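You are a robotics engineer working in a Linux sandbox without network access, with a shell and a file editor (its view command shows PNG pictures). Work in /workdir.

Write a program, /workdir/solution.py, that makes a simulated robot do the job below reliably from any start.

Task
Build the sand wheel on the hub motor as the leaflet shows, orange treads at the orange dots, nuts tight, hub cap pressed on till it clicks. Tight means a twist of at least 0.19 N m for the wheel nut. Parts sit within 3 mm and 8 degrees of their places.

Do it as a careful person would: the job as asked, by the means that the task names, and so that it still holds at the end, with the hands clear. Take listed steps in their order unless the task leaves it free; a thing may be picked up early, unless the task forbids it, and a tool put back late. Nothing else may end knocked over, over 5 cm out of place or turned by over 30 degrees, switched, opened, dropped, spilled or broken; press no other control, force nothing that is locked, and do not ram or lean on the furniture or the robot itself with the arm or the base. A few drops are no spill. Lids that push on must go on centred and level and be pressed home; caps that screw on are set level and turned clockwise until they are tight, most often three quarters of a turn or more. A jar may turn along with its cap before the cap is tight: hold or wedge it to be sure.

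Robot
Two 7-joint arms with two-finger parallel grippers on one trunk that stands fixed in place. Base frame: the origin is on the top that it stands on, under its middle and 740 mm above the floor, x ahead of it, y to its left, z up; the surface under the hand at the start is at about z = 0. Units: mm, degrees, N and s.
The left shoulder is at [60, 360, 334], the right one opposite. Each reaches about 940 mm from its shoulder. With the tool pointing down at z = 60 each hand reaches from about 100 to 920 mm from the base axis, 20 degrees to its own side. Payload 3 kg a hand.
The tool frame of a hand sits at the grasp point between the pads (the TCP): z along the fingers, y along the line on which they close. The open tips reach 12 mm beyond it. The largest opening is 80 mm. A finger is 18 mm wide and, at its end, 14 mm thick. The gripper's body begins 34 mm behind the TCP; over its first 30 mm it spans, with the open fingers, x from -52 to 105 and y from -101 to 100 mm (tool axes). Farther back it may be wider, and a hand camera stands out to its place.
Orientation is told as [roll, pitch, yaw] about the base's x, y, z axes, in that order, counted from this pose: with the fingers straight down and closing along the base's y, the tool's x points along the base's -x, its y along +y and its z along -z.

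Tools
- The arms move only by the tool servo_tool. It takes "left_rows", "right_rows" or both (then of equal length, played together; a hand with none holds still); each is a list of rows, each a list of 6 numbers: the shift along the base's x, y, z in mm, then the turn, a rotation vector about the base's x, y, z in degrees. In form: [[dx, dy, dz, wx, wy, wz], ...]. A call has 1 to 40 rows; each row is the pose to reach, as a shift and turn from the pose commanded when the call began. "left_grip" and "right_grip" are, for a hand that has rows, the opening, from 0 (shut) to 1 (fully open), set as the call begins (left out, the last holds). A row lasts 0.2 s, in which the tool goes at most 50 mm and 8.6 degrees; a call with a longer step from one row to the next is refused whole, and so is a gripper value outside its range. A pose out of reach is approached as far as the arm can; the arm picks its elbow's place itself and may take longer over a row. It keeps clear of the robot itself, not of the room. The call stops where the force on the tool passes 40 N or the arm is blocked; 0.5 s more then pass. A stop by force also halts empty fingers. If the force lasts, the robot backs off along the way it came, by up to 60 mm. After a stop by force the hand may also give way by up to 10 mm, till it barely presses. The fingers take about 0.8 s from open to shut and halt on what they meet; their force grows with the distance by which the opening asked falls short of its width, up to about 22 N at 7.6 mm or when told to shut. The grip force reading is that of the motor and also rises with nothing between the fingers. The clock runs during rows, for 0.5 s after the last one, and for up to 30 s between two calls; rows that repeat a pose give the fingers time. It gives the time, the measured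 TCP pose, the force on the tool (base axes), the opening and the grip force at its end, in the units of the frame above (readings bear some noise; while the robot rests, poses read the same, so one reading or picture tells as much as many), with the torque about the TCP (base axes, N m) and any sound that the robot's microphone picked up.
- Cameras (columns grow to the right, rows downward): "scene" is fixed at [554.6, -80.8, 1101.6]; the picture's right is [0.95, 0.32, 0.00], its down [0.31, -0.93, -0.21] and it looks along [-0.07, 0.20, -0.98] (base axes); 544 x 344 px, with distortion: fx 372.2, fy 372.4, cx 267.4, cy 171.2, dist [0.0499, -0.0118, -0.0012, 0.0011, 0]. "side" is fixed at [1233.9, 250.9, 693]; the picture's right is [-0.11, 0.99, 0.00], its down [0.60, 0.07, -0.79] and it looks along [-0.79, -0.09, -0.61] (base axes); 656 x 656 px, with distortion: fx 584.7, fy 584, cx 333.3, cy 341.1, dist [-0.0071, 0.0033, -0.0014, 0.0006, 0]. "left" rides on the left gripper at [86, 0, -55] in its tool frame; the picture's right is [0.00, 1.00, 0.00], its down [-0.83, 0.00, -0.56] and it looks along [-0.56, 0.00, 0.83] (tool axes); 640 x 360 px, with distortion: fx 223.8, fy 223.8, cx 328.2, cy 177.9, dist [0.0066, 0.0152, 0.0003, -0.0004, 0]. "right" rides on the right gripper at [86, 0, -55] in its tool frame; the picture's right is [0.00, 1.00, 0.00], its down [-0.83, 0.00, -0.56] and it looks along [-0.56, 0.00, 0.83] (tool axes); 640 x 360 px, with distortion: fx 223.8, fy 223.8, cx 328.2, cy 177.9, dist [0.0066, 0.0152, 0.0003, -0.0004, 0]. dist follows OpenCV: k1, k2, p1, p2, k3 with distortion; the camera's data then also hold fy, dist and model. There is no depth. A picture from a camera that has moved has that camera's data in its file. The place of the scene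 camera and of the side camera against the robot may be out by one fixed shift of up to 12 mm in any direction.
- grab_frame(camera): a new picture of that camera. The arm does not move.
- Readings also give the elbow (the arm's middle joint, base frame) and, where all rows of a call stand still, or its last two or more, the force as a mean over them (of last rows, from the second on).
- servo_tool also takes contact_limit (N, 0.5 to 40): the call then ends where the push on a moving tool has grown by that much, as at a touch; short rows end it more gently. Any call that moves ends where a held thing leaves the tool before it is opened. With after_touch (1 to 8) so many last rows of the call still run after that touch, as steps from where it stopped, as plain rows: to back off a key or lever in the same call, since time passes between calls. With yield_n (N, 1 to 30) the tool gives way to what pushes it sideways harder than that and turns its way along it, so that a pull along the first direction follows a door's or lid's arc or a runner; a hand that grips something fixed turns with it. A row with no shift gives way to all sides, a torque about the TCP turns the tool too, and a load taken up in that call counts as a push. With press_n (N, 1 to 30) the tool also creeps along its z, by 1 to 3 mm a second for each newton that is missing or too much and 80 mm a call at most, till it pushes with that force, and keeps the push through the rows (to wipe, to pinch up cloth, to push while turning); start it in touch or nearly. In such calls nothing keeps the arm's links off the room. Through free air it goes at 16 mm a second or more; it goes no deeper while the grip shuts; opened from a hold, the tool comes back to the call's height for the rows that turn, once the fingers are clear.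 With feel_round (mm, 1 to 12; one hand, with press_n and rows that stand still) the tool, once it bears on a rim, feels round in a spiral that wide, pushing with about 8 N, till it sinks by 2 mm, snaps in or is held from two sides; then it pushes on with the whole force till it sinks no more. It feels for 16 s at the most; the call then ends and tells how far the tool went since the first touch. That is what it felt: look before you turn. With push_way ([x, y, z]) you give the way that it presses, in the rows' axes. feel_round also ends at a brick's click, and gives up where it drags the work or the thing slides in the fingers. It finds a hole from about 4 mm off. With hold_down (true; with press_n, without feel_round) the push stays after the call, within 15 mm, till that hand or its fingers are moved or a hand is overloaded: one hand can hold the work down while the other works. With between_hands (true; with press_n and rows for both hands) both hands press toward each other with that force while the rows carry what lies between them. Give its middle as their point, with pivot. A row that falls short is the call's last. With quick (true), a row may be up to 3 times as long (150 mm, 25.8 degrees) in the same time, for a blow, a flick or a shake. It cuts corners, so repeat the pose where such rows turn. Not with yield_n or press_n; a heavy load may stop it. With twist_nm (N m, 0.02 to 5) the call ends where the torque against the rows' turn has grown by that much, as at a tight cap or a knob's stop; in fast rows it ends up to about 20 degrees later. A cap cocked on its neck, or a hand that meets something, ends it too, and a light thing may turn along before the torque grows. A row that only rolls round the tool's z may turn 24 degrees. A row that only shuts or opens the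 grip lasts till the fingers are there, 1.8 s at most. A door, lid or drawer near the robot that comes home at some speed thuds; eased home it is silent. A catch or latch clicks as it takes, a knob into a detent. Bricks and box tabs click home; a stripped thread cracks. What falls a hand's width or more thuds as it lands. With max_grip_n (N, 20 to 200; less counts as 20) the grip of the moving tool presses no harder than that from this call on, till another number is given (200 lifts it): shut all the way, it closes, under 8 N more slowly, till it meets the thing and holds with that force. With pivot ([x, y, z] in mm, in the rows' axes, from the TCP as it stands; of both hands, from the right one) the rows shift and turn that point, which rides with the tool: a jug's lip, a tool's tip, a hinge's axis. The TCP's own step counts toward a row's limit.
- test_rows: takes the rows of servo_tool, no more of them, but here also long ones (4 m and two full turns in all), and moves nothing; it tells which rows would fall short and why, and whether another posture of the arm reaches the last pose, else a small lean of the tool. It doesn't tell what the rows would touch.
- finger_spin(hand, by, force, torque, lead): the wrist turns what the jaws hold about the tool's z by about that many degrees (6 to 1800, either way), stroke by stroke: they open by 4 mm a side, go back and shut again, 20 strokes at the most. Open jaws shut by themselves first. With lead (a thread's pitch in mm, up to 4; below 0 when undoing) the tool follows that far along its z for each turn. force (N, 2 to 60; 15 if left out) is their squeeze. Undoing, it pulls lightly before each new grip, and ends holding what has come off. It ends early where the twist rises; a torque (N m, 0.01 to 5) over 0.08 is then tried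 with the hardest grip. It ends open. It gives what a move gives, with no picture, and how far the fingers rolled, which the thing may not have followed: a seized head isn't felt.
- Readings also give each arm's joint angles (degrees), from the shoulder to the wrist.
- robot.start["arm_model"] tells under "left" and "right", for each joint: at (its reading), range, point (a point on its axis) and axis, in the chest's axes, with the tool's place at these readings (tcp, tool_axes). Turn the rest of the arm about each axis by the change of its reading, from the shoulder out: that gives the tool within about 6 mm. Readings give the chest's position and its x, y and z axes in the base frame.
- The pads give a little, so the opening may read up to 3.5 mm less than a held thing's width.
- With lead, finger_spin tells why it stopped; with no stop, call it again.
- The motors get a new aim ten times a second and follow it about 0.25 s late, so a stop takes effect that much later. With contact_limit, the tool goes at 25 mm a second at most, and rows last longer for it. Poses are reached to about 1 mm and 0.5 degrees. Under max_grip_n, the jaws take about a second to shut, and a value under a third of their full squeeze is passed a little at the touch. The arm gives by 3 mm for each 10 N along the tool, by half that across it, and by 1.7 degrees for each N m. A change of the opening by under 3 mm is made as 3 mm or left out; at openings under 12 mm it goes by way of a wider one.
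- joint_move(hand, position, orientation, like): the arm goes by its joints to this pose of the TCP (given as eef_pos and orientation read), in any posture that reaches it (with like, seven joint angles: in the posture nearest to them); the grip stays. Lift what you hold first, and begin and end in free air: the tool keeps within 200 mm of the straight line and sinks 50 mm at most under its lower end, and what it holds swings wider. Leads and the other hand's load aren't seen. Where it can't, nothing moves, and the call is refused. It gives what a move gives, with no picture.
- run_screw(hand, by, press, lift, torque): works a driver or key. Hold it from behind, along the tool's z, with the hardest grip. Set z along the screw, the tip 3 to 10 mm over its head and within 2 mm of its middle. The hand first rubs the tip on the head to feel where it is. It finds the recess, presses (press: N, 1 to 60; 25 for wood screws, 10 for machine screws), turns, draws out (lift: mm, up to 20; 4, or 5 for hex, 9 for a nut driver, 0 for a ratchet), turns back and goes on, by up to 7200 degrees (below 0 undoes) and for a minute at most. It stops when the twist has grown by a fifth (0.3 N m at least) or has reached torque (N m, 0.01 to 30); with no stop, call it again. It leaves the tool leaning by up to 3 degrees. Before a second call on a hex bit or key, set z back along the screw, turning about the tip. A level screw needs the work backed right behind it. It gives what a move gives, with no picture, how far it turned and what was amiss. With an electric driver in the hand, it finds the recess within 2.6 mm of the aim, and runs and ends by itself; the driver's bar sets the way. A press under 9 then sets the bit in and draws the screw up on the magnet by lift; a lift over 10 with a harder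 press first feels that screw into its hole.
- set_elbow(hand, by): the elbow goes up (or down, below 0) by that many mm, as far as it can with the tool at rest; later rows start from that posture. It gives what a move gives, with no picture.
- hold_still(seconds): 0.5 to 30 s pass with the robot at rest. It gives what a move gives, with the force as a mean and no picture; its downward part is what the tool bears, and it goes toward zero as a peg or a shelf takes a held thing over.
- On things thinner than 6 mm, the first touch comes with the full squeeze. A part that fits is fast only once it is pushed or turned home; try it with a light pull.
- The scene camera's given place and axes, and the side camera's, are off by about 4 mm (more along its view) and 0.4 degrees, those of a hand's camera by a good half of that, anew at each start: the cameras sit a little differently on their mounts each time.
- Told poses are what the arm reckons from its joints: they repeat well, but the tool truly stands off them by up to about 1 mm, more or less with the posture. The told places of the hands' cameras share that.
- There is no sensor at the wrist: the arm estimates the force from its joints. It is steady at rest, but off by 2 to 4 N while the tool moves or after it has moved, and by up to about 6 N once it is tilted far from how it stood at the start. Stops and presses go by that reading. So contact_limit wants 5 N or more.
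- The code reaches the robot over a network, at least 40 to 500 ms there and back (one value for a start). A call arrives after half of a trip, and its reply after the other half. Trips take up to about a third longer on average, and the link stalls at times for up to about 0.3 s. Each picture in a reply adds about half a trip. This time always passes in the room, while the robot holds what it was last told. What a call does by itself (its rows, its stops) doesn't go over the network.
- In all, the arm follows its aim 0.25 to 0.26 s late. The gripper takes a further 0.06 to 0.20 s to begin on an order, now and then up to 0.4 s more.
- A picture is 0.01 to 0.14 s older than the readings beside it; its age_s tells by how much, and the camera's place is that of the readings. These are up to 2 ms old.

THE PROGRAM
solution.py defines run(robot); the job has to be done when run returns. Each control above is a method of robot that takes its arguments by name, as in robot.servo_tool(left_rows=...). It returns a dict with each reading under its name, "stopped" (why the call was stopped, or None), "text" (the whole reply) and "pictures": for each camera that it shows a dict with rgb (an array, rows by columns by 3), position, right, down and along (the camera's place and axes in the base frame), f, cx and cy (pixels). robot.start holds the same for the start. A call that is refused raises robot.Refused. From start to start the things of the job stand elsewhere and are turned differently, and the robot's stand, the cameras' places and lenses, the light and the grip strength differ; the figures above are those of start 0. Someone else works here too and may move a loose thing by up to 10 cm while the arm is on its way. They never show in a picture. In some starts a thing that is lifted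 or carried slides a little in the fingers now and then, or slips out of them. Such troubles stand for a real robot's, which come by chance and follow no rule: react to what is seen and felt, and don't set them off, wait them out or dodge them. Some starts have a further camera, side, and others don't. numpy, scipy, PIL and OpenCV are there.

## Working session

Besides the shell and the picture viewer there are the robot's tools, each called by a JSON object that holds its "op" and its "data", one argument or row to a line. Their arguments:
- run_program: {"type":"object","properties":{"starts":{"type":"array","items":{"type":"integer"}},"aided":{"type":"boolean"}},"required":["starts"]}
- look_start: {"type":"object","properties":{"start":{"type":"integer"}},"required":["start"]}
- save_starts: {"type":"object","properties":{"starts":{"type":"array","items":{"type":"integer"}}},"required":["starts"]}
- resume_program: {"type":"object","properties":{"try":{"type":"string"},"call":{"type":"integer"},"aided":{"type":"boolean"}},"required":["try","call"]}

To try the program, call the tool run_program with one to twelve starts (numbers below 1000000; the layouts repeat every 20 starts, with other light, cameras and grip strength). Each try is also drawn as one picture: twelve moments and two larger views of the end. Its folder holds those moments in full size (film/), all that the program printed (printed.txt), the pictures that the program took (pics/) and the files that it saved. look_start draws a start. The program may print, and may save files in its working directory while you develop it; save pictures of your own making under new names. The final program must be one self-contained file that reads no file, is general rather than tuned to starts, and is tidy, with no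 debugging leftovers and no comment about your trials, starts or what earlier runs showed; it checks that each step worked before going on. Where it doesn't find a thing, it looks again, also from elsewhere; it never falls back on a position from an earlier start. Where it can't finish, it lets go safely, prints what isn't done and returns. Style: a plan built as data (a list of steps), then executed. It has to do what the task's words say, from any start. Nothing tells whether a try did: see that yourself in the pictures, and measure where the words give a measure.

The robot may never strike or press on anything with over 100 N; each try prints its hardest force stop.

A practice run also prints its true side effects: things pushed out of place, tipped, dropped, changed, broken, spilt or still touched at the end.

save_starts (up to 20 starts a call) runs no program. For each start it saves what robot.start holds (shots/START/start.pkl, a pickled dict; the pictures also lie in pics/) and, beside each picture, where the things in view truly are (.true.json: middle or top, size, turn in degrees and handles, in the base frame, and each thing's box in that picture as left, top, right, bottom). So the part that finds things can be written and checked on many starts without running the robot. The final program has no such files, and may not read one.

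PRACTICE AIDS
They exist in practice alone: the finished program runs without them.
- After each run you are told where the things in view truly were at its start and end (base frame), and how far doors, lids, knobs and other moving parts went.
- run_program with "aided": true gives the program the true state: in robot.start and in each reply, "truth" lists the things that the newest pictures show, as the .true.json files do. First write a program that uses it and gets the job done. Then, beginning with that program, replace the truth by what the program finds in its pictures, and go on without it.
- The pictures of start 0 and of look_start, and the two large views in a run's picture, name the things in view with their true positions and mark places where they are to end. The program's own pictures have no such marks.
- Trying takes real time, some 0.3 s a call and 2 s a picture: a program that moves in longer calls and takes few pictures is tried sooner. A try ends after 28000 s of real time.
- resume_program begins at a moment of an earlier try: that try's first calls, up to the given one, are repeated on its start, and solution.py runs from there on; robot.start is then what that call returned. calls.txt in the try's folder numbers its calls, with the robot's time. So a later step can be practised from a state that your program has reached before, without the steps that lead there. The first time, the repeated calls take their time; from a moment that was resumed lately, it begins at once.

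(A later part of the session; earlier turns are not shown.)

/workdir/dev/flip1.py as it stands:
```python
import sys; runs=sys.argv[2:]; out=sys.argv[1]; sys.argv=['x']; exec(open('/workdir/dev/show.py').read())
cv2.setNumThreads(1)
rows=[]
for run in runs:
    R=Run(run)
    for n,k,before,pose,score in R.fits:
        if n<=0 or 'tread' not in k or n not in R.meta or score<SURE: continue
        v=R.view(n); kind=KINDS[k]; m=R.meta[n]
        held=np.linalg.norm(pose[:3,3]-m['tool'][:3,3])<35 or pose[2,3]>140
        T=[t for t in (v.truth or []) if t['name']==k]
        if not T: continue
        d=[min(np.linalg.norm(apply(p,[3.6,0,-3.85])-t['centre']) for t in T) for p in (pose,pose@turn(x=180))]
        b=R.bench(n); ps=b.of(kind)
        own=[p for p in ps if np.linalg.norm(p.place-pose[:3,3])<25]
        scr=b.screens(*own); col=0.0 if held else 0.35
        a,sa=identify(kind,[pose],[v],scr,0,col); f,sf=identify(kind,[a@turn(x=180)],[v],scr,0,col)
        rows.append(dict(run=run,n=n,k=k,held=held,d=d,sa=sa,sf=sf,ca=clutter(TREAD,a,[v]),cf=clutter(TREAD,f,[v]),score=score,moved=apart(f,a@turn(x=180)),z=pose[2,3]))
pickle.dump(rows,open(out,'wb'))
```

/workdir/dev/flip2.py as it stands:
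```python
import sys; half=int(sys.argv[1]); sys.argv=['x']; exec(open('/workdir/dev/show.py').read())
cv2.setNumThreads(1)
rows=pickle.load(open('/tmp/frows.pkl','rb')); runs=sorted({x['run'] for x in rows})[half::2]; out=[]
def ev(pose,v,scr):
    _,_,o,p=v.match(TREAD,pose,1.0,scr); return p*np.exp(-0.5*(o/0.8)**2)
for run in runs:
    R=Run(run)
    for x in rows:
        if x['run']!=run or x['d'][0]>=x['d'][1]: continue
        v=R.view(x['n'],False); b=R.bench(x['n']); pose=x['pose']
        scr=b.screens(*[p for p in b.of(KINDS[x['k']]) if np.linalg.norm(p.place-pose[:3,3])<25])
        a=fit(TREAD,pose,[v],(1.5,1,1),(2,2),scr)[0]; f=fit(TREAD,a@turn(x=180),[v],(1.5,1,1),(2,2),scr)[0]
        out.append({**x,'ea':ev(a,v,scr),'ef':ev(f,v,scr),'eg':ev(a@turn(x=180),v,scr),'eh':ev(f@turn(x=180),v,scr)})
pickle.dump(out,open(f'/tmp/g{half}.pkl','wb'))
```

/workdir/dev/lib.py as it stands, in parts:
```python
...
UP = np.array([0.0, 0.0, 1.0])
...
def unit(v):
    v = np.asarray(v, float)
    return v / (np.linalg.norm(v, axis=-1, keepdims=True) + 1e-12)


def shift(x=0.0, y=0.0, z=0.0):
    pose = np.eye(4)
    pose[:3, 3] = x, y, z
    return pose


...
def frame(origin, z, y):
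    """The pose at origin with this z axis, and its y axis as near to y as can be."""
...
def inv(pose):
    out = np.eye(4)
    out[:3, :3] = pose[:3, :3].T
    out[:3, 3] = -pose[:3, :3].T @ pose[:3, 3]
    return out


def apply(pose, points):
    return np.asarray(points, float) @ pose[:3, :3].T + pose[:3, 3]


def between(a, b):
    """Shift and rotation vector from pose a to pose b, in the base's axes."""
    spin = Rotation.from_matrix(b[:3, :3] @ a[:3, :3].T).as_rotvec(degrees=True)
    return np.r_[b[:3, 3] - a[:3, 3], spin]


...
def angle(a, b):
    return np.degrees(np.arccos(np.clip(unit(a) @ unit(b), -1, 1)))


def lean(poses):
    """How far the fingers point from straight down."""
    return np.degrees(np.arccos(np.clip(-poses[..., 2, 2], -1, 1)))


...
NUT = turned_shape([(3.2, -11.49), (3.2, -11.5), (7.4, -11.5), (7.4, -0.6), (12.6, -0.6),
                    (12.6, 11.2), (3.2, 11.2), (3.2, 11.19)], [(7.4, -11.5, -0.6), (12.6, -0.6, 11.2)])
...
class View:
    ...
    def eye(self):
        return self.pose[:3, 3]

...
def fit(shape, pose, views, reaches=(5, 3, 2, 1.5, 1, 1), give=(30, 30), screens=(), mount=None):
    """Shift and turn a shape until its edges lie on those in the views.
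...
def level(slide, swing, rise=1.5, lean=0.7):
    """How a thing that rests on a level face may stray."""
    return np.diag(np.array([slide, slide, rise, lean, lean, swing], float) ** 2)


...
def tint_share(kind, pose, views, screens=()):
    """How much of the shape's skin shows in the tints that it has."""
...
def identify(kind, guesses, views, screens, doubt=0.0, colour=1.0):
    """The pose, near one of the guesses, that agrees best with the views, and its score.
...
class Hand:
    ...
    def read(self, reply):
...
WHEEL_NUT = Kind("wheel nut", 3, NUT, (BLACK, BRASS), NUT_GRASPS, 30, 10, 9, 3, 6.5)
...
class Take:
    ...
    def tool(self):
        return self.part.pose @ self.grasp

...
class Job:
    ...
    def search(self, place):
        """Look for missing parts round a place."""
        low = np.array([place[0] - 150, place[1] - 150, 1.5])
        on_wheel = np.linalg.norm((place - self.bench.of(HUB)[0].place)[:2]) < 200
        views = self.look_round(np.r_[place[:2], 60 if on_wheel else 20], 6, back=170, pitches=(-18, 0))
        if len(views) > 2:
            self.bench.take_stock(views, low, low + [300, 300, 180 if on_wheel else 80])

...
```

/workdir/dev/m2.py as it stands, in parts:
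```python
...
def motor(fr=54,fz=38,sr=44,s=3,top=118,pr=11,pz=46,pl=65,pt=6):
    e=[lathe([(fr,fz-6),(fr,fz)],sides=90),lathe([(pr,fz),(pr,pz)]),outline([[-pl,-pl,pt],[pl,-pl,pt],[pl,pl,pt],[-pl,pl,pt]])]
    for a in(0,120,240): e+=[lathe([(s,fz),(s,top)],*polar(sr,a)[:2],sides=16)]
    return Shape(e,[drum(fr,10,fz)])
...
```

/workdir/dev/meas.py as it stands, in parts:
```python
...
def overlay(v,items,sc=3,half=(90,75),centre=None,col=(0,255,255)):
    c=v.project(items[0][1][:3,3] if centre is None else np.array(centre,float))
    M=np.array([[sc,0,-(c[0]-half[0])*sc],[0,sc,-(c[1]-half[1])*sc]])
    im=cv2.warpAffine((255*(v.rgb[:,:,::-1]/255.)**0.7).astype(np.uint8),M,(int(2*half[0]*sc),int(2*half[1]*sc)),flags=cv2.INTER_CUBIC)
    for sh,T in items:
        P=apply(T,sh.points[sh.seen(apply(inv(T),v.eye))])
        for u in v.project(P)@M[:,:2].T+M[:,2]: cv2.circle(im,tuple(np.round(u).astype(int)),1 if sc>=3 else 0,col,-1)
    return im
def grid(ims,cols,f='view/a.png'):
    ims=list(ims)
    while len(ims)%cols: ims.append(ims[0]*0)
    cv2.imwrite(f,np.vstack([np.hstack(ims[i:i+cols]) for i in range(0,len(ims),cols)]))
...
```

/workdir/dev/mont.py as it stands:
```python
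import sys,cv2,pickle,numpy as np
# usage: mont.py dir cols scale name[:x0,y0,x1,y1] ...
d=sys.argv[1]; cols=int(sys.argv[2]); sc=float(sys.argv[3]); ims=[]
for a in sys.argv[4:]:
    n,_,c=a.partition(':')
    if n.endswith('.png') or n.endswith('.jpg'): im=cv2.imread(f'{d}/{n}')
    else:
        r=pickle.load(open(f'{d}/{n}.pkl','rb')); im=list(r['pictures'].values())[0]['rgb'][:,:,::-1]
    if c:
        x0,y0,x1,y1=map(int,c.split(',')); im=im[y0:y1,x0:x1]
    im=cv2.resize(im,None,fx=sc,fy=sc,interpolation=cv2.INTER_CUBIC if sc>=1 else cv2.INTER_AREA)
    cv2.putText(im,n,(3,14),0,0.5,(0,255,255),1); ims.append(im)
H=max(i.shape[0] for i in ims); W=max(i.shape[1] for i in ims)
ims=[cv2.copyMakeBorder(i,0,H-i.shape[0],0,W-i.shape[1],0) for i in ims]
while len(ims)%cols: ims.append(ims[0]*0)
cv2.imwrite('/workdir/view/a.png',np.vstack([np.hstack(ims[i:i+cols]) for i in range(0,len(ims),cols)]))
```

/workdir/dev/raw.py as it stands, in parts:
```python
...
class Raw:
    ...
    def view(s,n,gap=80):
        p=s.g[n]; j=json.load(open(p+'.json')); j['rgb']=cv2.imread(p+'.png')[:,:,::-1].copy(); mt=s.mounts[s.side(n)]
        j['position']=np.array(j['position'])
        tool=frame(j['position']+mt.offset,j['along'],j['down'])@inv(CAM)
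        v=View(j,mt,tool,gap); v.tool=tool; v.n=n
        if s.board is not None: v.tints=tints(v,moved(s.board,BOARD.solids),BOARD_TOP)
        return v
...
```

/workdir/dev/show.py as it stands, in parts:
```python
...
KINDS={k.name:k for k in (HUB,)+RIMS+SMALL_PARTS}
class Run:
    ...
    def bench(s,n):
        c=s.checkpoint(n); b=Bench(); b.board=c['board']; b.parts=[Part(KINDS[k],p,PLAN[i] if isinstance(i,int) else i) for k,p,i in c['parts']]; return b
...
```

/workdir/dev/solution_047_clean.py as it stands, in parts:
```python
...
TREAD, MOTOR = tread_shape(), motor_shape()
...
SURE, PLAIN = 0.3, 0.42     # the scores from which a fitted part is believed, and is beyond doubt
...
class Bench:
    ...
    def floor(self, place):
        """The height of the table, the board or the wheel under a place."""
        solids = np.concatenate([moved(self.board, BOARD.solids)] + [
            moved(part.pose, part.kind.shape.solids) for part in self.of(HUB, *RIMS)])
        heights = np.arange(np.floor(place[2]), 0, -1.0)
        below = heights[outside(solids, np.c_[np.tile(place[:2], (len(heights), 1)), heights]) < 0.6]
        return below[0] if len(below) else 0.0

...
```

```bash
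cd /workdir && cat src/g_plan.py
```

```text
# ---------------------------------------------------------------- choosing grasps and ways

LET_GO = 8.0    # by how much the jaws open to let a part go
LEEWAY = 1.0    # the room that the fingers keep from other things as they come to a part


@dataclass(eq=False)
class Take:
    """A way for a hand to take a part: the number of the grasp, and the opening to come with."""
    hand: Hand
    part: Part
    index: int
    gap: float
    cost: float

    @property
    def grasp(self):
        return self.part.kind.grasps.poses[self.index]

    @property
    def width(self):
        return self.part.kind.grasps.widths[self.index]

    @property
    def tool(self):
        return self.part.pose @ self.grasp

    def lift(self, tool):
        """The two poses by which the part is lifted; a small one leaves the way the fingers came."""
        first = shift(z=20) @ tool
        return [first, first @ shift(z=-30) if self.part.kind.shape in (NUT, CAP) else shift(z=30) @ first]


class Planner:
    """Chooses poses and ways that the arms reach without touching anything."""

    def __init__(self, bench, hands):
        self.bench, self.hands = bench, hands
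        self.failed = []    # hands and tool poses that have not worked
        self.leeway = LEEWAY

    def other(self, hand):
        return self.hands[hand is self.hands[0]]

    @staticmethod
    def arm_room(hand, joints, things):
        """How near the wrist and the forearm come to the things."""
        points = hand.arm.forward(joints)[1]
        middles = points[:, 4:5] + np.linspace(0, 0.6, 4)[:, None] * (points[:, 3:4] - points[:, 4:5])
        large = [moved(pose, body.solids) for body, pose in things if body.reach > 60 and body is not FEET]
        return outside(np.concatenate(large), middles).min(1) - 65

    def costs(self, hand, tools, gaps, things, moves=(shift(z=-20), shift(z=-STAND_OFF)), least=1.0):
        """How awkward it is for a hand to come to each tool pose; infinite where it can't."""
        tools = np.reshape(tools, (-1, 4, 4))
        gaps, costs = np.round(gaps + np.zeros(len(tools))).astype(int), np.full(len(tools), np.inf)
        for gap in set(gaps):
            k, room = np.flatnonzero(gaps == gap), np.full(len(tools), np.inf)
            for move in (np.eye(4), *moves):
                room[k] = np.minimum(room[k], clearance(gripper(gap), tools[k] @ move, things))
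                k = k[room[k] > least]
            if len(k):
                joints, margin = hand.arm.solve(tools[k])
                margin = np.minimum(margin, hand.arm.solve(tools[k] @ shift(z=-STAND_OFF))[1])
                cost = 5 * np.exp(-np.maximum(margin, 0) / 15) + 8 * np.exp(-room[k] / 3)
                costs[k] = np.where((margin > 5) & (self.arm_room(hand, joints, things) > 0), cost, np.inf)
        return costs

    def shunned(self, hand, tool):
        """How many times the hand has failed at about this pose."""
        return sum(hand is who and np.all(np.less(apart(tool, pose), (25, 14))) for who, pose in self.failed)

    def takes(self, part, things):
        """The ways in which a resting part can be taken."""
        grasps, takes, axis = part.kind.grasps, [], part.pose[:3, 2]
        if part.kind.shape.round_part and abs(axis[2]) < 0.87:      # on its side, one line of its grasps is made level
            part.pose = frame(part.place, axis, np.cross(UP, axis))
        tools = part.pose @ grasps.poses
        steep = np.flatnonzero(lean(tools) < 62)
        near_feet = ramp(clearance(gripper(40), tools[steep], [(FEET, np.eye(4))], 30.0), 30, 5)
        for hand in self.hands:
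            costs = [self.costs(hand, tools[steep], grasps.widths[steep] + spare, things, least=self.leeway) + extra
                     for spare, extra in ((14, 0), (7, 2))]
            for k, wide, narrow, crowded in zip(steep, *costs, near_feet):
                cost = min(wide, narrow) + grasps.costs[k] + (lean(tools[k]) / 22) ** 2 + 14 * crowded
                take = Take(hand, part, k, grasps.widths[k] + (14 if wide <= narrow else 7), cost)
                if cost < np.inf and clearance(
                        gripper(round(take.width)), take.lift(tools[k]), things, 1.0).min() > self.leeway - 1:
                    takes.append(take)
        return takes

    def lies_free(self, part):
        """Whether the part can be lifted without lifting another."""
        lifted = [shift(z=rise) @ part.pose for rise in (6, 14, 25, 40)]
        return clearance(part.kind.shape, lifted, self.bench.bodies(part), 1.0).min() > -2

    def seat_costs(self, hand, part, grasp, width, seats):
        """How awkward each of the seats is for a part held in this way."""
        tools = seats @ shift(z=part.kind.home) @ grasp
        costs = self.costs(hand, tools, width + LET_GO, self.bench.things(part), least=-1.5)
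        return np.where(lean(tools) < 52, costs + (lean(tools) / 15) ** 2, np.inf)

    def seating_costs(self, hand, part, seats):
        """For each of a part's grasps, the cost of its best seat."""
        grasps = part.kind.grasps
        costs = np.full(len(grasps.poses), np.inf)
        k = np.flatnonzero(grasps.seating)
        seats = seats[:1] if part.kind.shape.round_part else seats
        tools = seats[:, None] @ shift(z=part.kind.home) @ grasps.poses[k]
        gaps = np.tile(grasps.widths[k] + LET_GO, len(seats))
        found = self.costs(hand, tools, gaps, self.bench.things(part), least=0.0)
        costs[k] = found.reshape(len(seats), -1).min(0) + (lean(grasps.poses[k]) / 15) ** 2
        if part.kind.shape.round_part:
            twins = np.abs(grasps.poses[k, None, 2] - grasps.poses[None, k, 2]).sum(2) < 0.01
            costs[k] = np.where(twins, costs[k], np.inf).min(1)
        return costs

    def picks(self, parts, seats=None):
        """Ways to take one of the parts: to seat it at once, then to hand it over, then to set it down."""
        takes = [take for part in [part for part in parts if self.lies_free(part)] or parts
                 for take in self.takes(part, self.bench.things(part))]
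        for take in takes:
            take.cost += 6 * self.shunned(take.hand, take.tool) + apart(take.hand.pose, take.tool)[0] / 600
        takes.sort(key=lambda take: take.cost)
        if takes and seats is not None:
            ends = {hand: self.seating_costs(hand, takes[0].part, seats) for hand in self.hands}
            direct = sorted((take.cost + ends[take.hand][take.index], i) for i, take in enumerate(takes))
            yield from (takes[i] for cost, i in direct if cost < 22)
            pairs = [(take.cost + cost, i, index) for i, take in enumerate(takes[:250]) for cost, index in
                     self.partners(take.part, take.grasp, take.width, ends[self.other(take.hand)])[:2]]
            for _, i, index in sorted(pairs)[:60]:
                if self.meeting_places(takes[i].hand, takes[i].part, takes[i].grasp, takes[i].width, index):
                    yield takes[i]
        yield from sorted(takes, key=lambda take: take.cost + min(
            (cost for _, cost in self.rests(take.part.kind.shape, take.grasp, take.width)), default=50))

    @staticmethod
    def partners(part, grasp, width, ends):
        """Costs and numbers of the grasps in which a second hand can take over a held part to seat it."""
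        grasps, found = part.kind.grasps, []
        spread = np.degrees(np.arccos(np.clip(grasps.poses[:, :3, 2] @ grasp[:3, 2], -1, 1)))
        able = np.isfinite(ends) & (spread > 85)
        giver = [(gripper(round(gap)), grasp) for gap in (width, width + LET_GO)]
        for size in set(grasps.widths[able]):
            k = np.flatnonzero(able & (grasps.widths == size))
            room = clearance(gripper(round(size + 14)), grasps.poses[k], giver)
            k, room = k[room > 2], room[room > 2]
            room = np.minimum(room, clearance(gripper(round(size)), grasps.poses[k], giver))
            found += [(ends[i] + grasps.costs[i] + 25 / gap, i) for i, gap in zip(k, room) if gap > 2]
        return sorted(found)

    def meeting_places(self, giver, part, grasp, width, index):
        """Poses for a part, best first, in which the other hand can take it over in this grasp."""
        taker, taken = self.other(giver), part.kind.grasps.poses[index]
        across = (taken[:3, 2] - grasp[:3, 2]) * (1 if giver.side == "left" else -1)
        own = inv(frame(np.zeros(3), across, -taken[:3, 2] - grasp[:3, 2] + 1e-3 * taken[:3, 0]))
        places = np.array([self.bench.board @ frame((x, 110, z), polar(1, a), UP) @ turn(z=roll) @ own
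                           for x, z in ((190, 215), (-150, 240), (120, 300))
                           for a in (65, 90, 115) for roll in range(-90, 91, 30)])
        things, costs = self.bench.things(part), 0.0
        for hand, held, gap in ((giver, grasp, width), (taker, taken, part.kind.grasps.widths[index])):
            costs += self.costs(hand, places @ held, gap + 14, things, least=9.0) + (lean(places @ held) / 70) ** 2
        costs += places[:, 2, 3] / 100
        return [places[i] for i in np.argsort(costs)[:6] if np.isfinite(costs[i])]

    @staticmethod
    def rests(shape, grasp, width):
        """Poses on a floor, with their costs, in which a part held in this way can be set down."""
        rests = [(shape.resting(up) @ turn(z=a), cost) for up, cost in shape.rests
                 for a in (range(0, 360, 30) if shape.round_part and not up[2] else [0])]
        return [(rest, cost + (lean(rest @ grasp) / 30) ** 2) for rest, cost in rests if lean(rest @ grasp) < 65
                and apply(rest @ grasp, gripper(round(width + LET_GO)).dots)[:, 2].min() > -1.5]

    def resting_places(self, hand):
        """Poses, best first, in which the held part could be set down on a free spot."""
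        part, spots = hand.load, self.bench.free_spots(hand.load)[:30:3]
        found = []
        for rest, cost in self.rests(part.kind.shape, hand.grasp, hand.gap):
            if part.kind.shape is TREAD and rest[2, 2] > 0.99:      # on its tab, it stands well only between rails
                found += [(pose, cost) for pose in self.bench.free_rails(part)]
                cost += 25
            found += [(shift(*spot) @ turn(z=a) @ rest, cost + 0.3 * i)
                      for i, spot in enumerate(spots) for a in range(0, 360, 45)]
        if not found:
            return []
        places, costs = (np.array(column) for column in zip(*found))
        tools = shift(z=2) @ places @ hand.grasp
        costs += self.costs(hand, tools, hand.gap + LET_GO, self.bench.things(part), least=0.0)
        return [places[i] for i in np.argsort(costs)[:12] if np.isfinite(costs[i])]

    def way(self, hand, goal, gap=None, then=()):
        """Rows through free air to the goal, from which the arm can go on through `then`; or None."""
        other = self.other(hand)
        things = self.bench.things(hand.load) + [(gripper(round(other.gap)), other.pose)]
        moving = [(gripper(round(max(hand.gap, gap or 0))), np.eye(4))]
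        moving += [(hand.load.kind.shape, inv(hand.grasp))] if hand.load else []
        dots = np.vstack([apply(pose, body.dots) for body, pose in moving])

        def raised(pose, height):
            return shift(z=max(0.0, height - apply(pose, dots)[:, 2].min())) @ pose

        def is_clear(rows):
            poses = np.array([pose for a, b in zip([hand.aim] + rows, rows) for pose in line(a, b, 23)])
            room = np.min([clearance(body, poses @ pose, things, 14.0) for body, pose in moving], 0)
            steps = np.array([[between(end, pose) for pose in poses] for end in (hand.aim, goal)])
            across = np.linalg.norm(steps[..., [0, 1, 3, 4, 5]], axis=2).min(0)
            need = np.minimum(0.06 * across - 1, 12)
            need = np.where(np.linalg.norm(steps[0], axis=1) < 50, np.minimum(need, room[0] - 2), need)
            return (room > need).all() and self.arm_room(hand, hand.arm.solve(poses)[0], things).min() > 0

        def exits(pose):
            """Ways to leave a pose, or to come to it. Beside the robot's own feet, the first leads away from them."""
            cramped = clearance(gripper(40), pose, [(FEET, np.eye(4))], 60.0)[0] < 60
            inward = shift(*(90 * unit((hub - pose)[:2, 3])), 25) @ pose
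            return int(cramped) * [[inward]] + [[], [pose @ shift(z=-80)]]

        hub = over(apply(self.bench.board, [0, 60, 0]) if self.bench.board is not None else goal[:3, 3], 0)
        detours, asked = list(itertools.product(exits(hand.aim), exits(goal))), 0
        routes = list(itertools.product(([], [hub]), detours, (95, 165, 300)))
        if len(detours) > 4:
            routes.sort(key=lambda route: (len(route[0]), route[2]))
        for middle, (leave, arrive), height in routes:
            ends = [(leave or [hand.aim])[0], *middle, (arrive or [goal])[0]]
            stops = [hand.aim, *leave, *(raised(pose, height) for pose in ends), *arrive, goal]
            if apart(hand.aim, goal)[0] < 70 and apart(hand.aim, goal)[1] < 20 and not asked and height == 95:
                stops = [hand.aim, goal]
            rows = [row for a, b in zip(stops, stops[1:]) for row in hand.sweep(a, b)] + [goal]
            if is_clear(rows):
                if hand.reaches(rows + list(then)):
                    return rows
                asked += 1
                if asked == len(detours) // 2 + 1:
                    break
        return None
```

```bash
cd /workdir && python3 dev/mont.py runs/048_start139/pics 5 1.25 $(for n in 648_right 657_right 665_right 671_right 674_right 680_right 683_right 689_right 694_right 698_left 706_right 712_right 715_right 725_left 731_left 736_left 740_left 745_left 748_left 752_right; do echo $n.png:220,120,430,330; done)
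```

```text
(no output)
```

View /workdir/view/a.png

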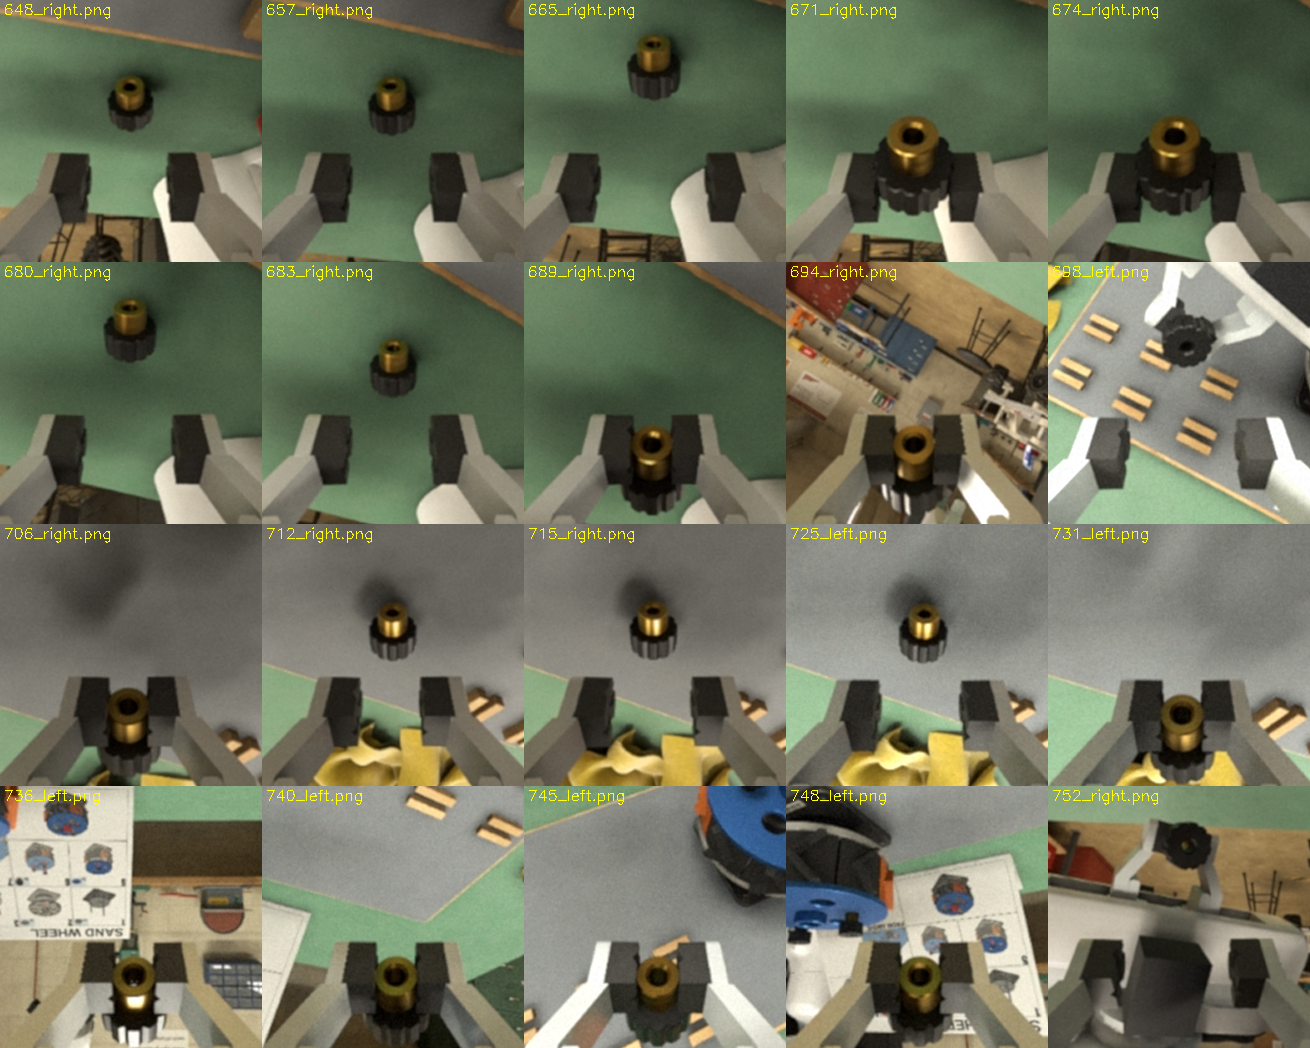

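```bash
cd /workdir && cat > /tmp/x5.py <<'EOF'
exec(open('/workdir/dev/raw.py').read())
R=Raw('048_start139'); NO=np.zeros((0,14,4)); print(R.motor[:3,3],[between(np.eye(4),m.error) for m in R.mounts.values()],[m.offset for m in R.mounts.values()])
for n,gap,z in((648,29,11.2),(657,29,11.2),(665,39,11.2),(680,33,11.2),(683,29,11.2),(712,23,22.2),(715,29,22.2),(725,29,22.2)):
    v=R.view(n,gap); c=apply(v.tool,[0,0,58]); best=None
    gs=[frame(np.r_[c[:2]+d,z],-UP,[0,1,0]) for d in itertools.product((-8,-4,0,4,8),repeat=2)]
    p,s=identify(WHEEL_NUT,gs,[v],NO,0,0.35)
    for _ in range(2): p,s=identify(WHEEL_NUT,[p],[v],NO,0,0.35)
    q=shift(*(0.008*(p[:3,3]-v.eye)))@p
    print(n,round(s,2),q[:3,3],'expected z',z,'tilt',round(angle(q[:3,2],-UP),1),'lean',round(lean(v.tool)),'tcp in nut',apply(inv(frame(q[:3,3],-UP,[0,1,0])),apply(v.tool,[0,0,55])))
EOF
python3 /tmp/x5.py; grep -h "see . *wheel nut" runs/028_*/log.txt runs/031_*/log.txt | grep -v "H wheel" | python3 -c "
import sys,re,numpy as np
z=[]
for l in sys.stdin:
    m=re.search(r'nut ([\d.]+) .*terr \[(.*?)\] tilt (\d+)/(\d+)',l)
    if m and float(m.group(1))>0.3 and int(m.group(4))>170: z.append([float(x) for x in m.group(2).split()])
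z=np.array(z); print(len(z),np.percentile(z[:,2],[0,5,25,50,75,95,100]))"; grep -h "shut to\|slid too far" runs/0{28,31}_*/log.txt runs/0{36,47,48}_*/printed.txt | sed 's/.*trouble: //;s/\[cpu.*//;s/[0-9.]* mm/N/' | sort | uniq -c
```

```text
[450.2  10.   56.9] [array([ 0.4, -1.3,  0.1, -0.2, -0. , -0. ]), array([ 2.3, -0.7, -0.8, -0.2,  0.2,  0.2])] [array([-0.1,  0.6,  0.1]), array([ 0.1, -0.6, -0.1])]
648 0.33 [179.  228.9  10.1] expected z 11.2 tilt 4.7 lean 11 tcp in nut [ -7.4 -11.8  -8.1]
657 0.28 [179.5 232.6   3.9] expected z 11.2 tilt 6.5 lean 1 tcp in nut [ -7.1 -11.4 -11.7]
665 0.27 [180.4 244.1   8.5] expected z 11.2 tilt 4.3 lean 5 tcp in nut [-0.3  2.  -7. ]
680 0.27 [232.  256.6   6.1] expected z 11.2 tilt 4.8 lean 6 tcp in nut [ -2.1  -1.7 -10.9]
683 0.28 [235.9 242.5   5.1] expected z 11.2 tilt 4.7 lean 0 tcp in nut [-11.6  -8.4 -11.9]
712 0.34 [723.2 -16.4  19.6] expected z 22.2 tilt 5.5 lean 5 tcp in nut [11.9 -7.8 -6.5]
715 0.35 [726.8 -19.8  14.9] expected z 22.2 tilt 5.8 lean 3 tcp in nut [ 14.5  -3.2 -11.1]
725 0.34 [723.1 -15.7  18.7] expected z 22.2 tilt 5.1 lean 4 tcp in nut [10.  -8.4 -5.4]
4 [-0.5   -0.41  -0.05   0.15   0.325  0.625  0.7  ]
      1 the outer rim has slid too far in the fingers to be seated
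      5 the right hand shut to N at the wheel nut
      3 the wheel nut has slid too far to be handed over
```

```bash
cd /workdir && cat > /tmp/x6.py <<'EOF'
exec(open('/workdir/dev/raw.py').read())
R=Raw('048_start139'); NO=np.zeros((0,14,4)); ims=[]
for n,gap,z in((648,29,11.2),(657,29,11.2),(665,39,11.2),(683,29,11.2),(715,29,22.2),(725,29,22.2)):
    v=R.view(n,gap); c=apply(v.tool,[0,0,58])
    res=[fit(NUT,frame(np.r_[c[:2]+d,z+dz],-UP,[0,1,0]),[v],(4,3,2,1.5,1,1),(6,3)) for d in itertools.product(range(-16,17,4),repeat=2) for dz in (0,)]
    p,s=max(res,key=lambda r:r[1])
    prof=[]
    for dz in(-9,-6,-3,0,3,6):
        ray=p[:3,3]-v.eye; g=frame(p[:3,3]+ray*(z+dz-p[2,3])/ray[2],-UP,[0,1,0])
        a,sa=fit(NUT,g,[v],(2,1.5,1,1),level(3,0.1,0.1,0.1)); prof.append(round(sa,2))
        if dz==0: at=a
    print(n,round(s,2),p[:3,3],z,np.array(prof)*100,'tcp',apply(inv(at),apply(v.tool,[0,0,55])),round(tint_share(WHEEL_NUT,at,[v],NO),2))
    ims+=[overlay(v,[(NUT,at)],4,(40,40),p[:3,3])]
grid(ims,3)
EOF
python3 /tmp/x6.py; grep -n "def level" -A8 src/*.py | head -14
```

```text
648 0.39 [179.2 228.   10.5] 11.2 [33. 34. 36. 39. 37. 35.] tcp [-7.  -9.7 -7. ] 0.37
657 0.35 [179.7 229.    8.3] 11.2 [36. 35. 35. 33. 30. 29.] tcp [-6.2 -5.3 -4.4] 0.26
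665 0.32 [182.2 240.2  13.1] 11.2 [29. 30. 29. 30. 31. 32.] tcp [ 1.   4.2 -4.3] 0.43
683 0.34 [237.7 239.5  10.1] 11.2 [35. 37. 37. 33. 29. 28.] tcp [-9.4 -4.9 -5.8] 0.23
715 0.43 [724.2 -21.6  18.8] 22.2 [39. 42. 41. 38. 33. 30.] tcp [ 9.3  0.1 -3.9] 0.33
725 0.41 [718.2 -13.8  19.7] 22.2 [43. 42. 42. 38. 35. 33.] tcp [ 3.  -8.8 -1.9] 0.21
src/d_find.py:76:def level(slide, swing, rise=1.5, lean=0.7):
src/d_find.py-77-    """How a thing that rests on a level face may stray."""
src/d_find.py-78-    return np.diag(np.array([slide, slide, rise, lean, lean, swing], float) ** 2)
src/d_find.py-79-
src/d_find.py-80-
src/d_find.py-81-class Hull:
src/d_find.py-82-    """The cells of a box of space that show in each tint from wherever they are seen."""
src/d_find.py-83-
src/d_find.py-84-    def __init__(self, views, low, high, taken):
```

View /workdir/view/a.png

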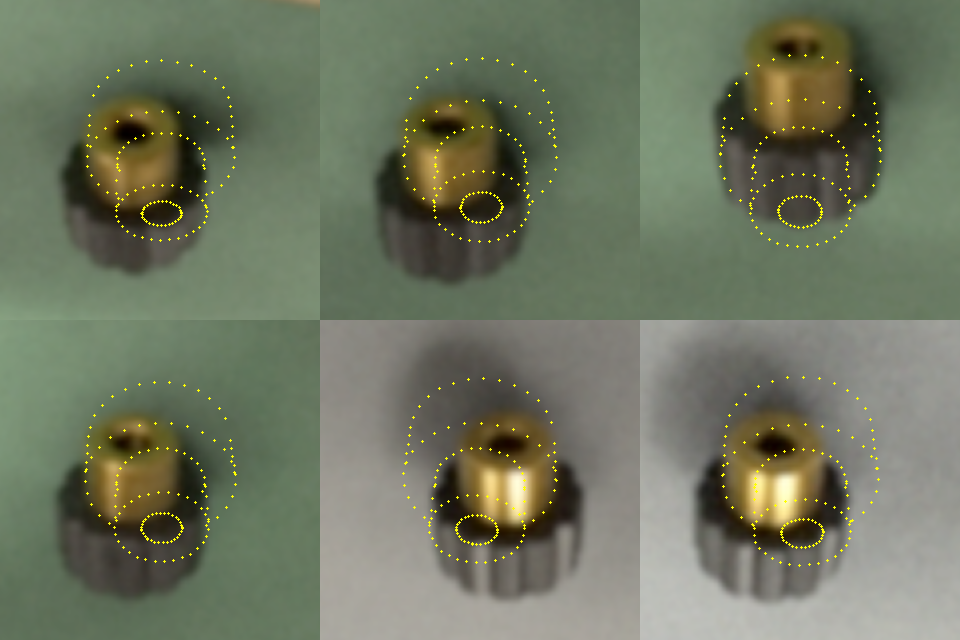

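```bash
cd /workdir && cat > /tmp/x6.py <<'EOF'
exec(open('/workdir/dev/raw.py').read())
R=Raw('048_start139'); NO=np.zeros((0,14,4)); ims=[]
for n,gap,z in((648,29,12.6),(657,29,12.6),(665,39,12.6),(683,29,12.6),(715,29,23.6),(725,29,23.6)):
    v=R.view(n,gap); c=apply(v.tool,[0,0,58]); ax=-unit(np.r_[v.tool[:2,0],0])
    res=[fit(NUT,frame(np.r_[c[:2],z]+d*ax,ax,np.cross(UP,ax)),[v],(4,3,2,1.5,1,1),(6,6)) for d in range(-12,21,4)]
    p,s=max(res,key=lambda r:r[1])
    for _ in range(2): p,s=identify(WHEEL_NUT,[p],[v],NO,0,0)
    q=shift(*(0.008*(p[:3,3]-v.eye)))@p
    ray=p[:3,3]-v.eye; at=shift(*(ray*(z-p[2,3])/ray[2]))@p
    print(n,round(s,2),q[:3,3],z,'tilt',round(angle(p[:3,2],UP),1),'tcp along axis: free',apply(inv(q),apply(v.tool,[0,0,55])),'on floor',apply(inv(at),apply(v.tool,[0,0,55])),'pad x',round(angle(v.tool[:3,0],-p[:3,2]),1))
    ims+=[overlay(v,[(NUT,p)],4,(40,40),p[:3,3])]
grid(ims,3)
EOF
python3 /tmp/x6.py
```

```text
648 0.61 [182.4 235.6   8.7] 12.6 tilt 88.1 tcp along axis: free [-10.1   0.3 -18.6] on floor [ -6.    0.2 -13.9] pad x 9.0
657 0.56 [183.6 235.6   8. ] 12.6 tilt 84.9 tcp along axis: free [ -8.9   0.8 -13.9] on floor [ -3.9   0.7 -10.3] pad x 4.8
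665 0.31 [183.5 236.1  11.5] 12.6 tilt 86.5 tcp along axis: free [-3.3  0.2 10.6] on floor [-2.2  0.2 11.4] pad x 2.3
683 0.54 [239.7 245.6   9.9] 12.6 tilt 90.5 tcp along axis: free [ -7.   -0.6 -13.9] on floor [ -4.3  -0.7 -11.6] pad x 1.0
715 0.61 [724.7 -15.7  19.7] 23.6 tilt 85.4 tcp along axis: free [ -7.5   0.5 -13.9] on floor [ -3.3   0.4 -10.5] pad x 2.0
725 0.63 [723.7 -15.8  20.1] 23.6 tilt 87.7 tcp along axis: free [ -4.5  -1.8 -13.1] on floor [-0.9 -1.7 -9.7] pad x 3.4
```

View /workdir/view/a.png

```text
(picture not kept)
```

```bash
cd /workdir && cmp solution.py dev/solution_047_clean.py
cat > /tmp/x7.py <<'EOF'
import sys; sys.argv=['x']; exec(open('/workdir/dev/show.py').read())
out={}
for run in sorted(os.listdir('/workdir/runs')):
    if run[:3] not in('028','031','023'): continue
    R=Run(run)
    for n,k,before,pose,score in R.fits:
        if n<=0 or n not in R.meta or score<SURE or 'rim' in k: continue
        m=R.meta[n]; kind=KINDS[k]
        if pose[2,3]>55 or np.linalg.norm(pose[:3,3]-m['tool'][:3,3])<35: continue
        T=[t for t in (m['truth'] or []) if t['name']==k]
        if not T: continue
        own=[3.6,0,-3.85] if kind.shape is TREAD else [0,0,0]
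        t=min(T,key=lambda t:np.linalg.norm(apply(pose,own)-t['centre']))
        b=R.bench(n); eye=np.array(m['pic']['position'])
        pts=apply(pose,kind.shape.points); low=pts[pts[:,2].argmin()]
        sunk=b.floor(np.r_[low[:2],pose[2,3]])-low[2]
        ray=pose[:3,3]-eye; q=shift(*(ray/ray[2]*np.clip(sunk,0,5)))@pose
        lying=abs(pose[2,2])<0.7
        out.setdefault((k.split()[-1],lying),[]).append((sunk,np.linalg.norm(apply(pose,own)-t['centre']),np.linalg.norm(apply(q,own)-t['centre']),(apply(pose,own)-t['centre'])[2]))
for k,v in out.items():
    v=np.array(v); P=[5,25,50,75,95,100]
    print(k,len(v),'sunk',np.percentile(v[:,0],[0]+P).round(1),'\n   err',np.percentile(v[:,1],P).round(1),'after',np.percentile(v[:,2],P).round(1),'worse by >1:',(v[:,2]>v[:,1]+1).sum(),'better by >1:',(v[:,2]<v[:,1]-1).sum())
print(np.array(out[('nut',True)]).round(1))
EOF
python3 /tmp/x7.py
```

```text
('tread', np.False_) 233 sunk [-12.4  -3.7  -3.   -2.2  -1.3  -0.3   0.8] 
   err [0.4 0.8 1.6 2.4 3.1 5.4] after [0.4 0.8 1.6 2.4 3.1 5.4] worse by >1: 0 better by >1: 0
('nut', np.False_) 91 sunk [-4.5 -2.8 -1.7 -1.  -0.3  0.4  1.1] 
   err [0.2 0.7 1.1 1.7 2.8 4.6] after [0.2 0.6 1.  1.7 2.8 4.6] worse by >1: 0 better by >1: 0
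('cap', np.False_) 51 sunk [-1.8 -1.5 -1.3 -1.  -0.6  0.   0.7] 
   err [0.5 1.1 1.4 1.6 2.  2.3] after [0.5 1.1 1.4 1.6 2.  2.3] worse by >1: 0 better by >1: 0
('tread', np.True_) 169 sunk [-8.4 -1.6 -0.6 -0.1  0.3  0.7  3.6] 
   err [ 0.3  0.6  0.9  1.2  2.4 12.1] after [0.3 0.6 0.8 1.1 2.4 9.7] worse by >1: 0 better by >1: 2
('nut', np.True_) 3 sunk [-0.3 -0.3 -0.2 -0.1  0.8  1.4  1.6] 
   err [0.4 0.8 1.4 1.9 2.4 2.5] after [0.3 0.6 1.  1.2 1.3 1.4] worse by >1: 0 better by >1: 1
[[-0.1  1.4  1.4 -0.4]
 [ 1.6  2.5  1.  -1.9]
 [-0.3  0.3  0.3 -0.1]]
```

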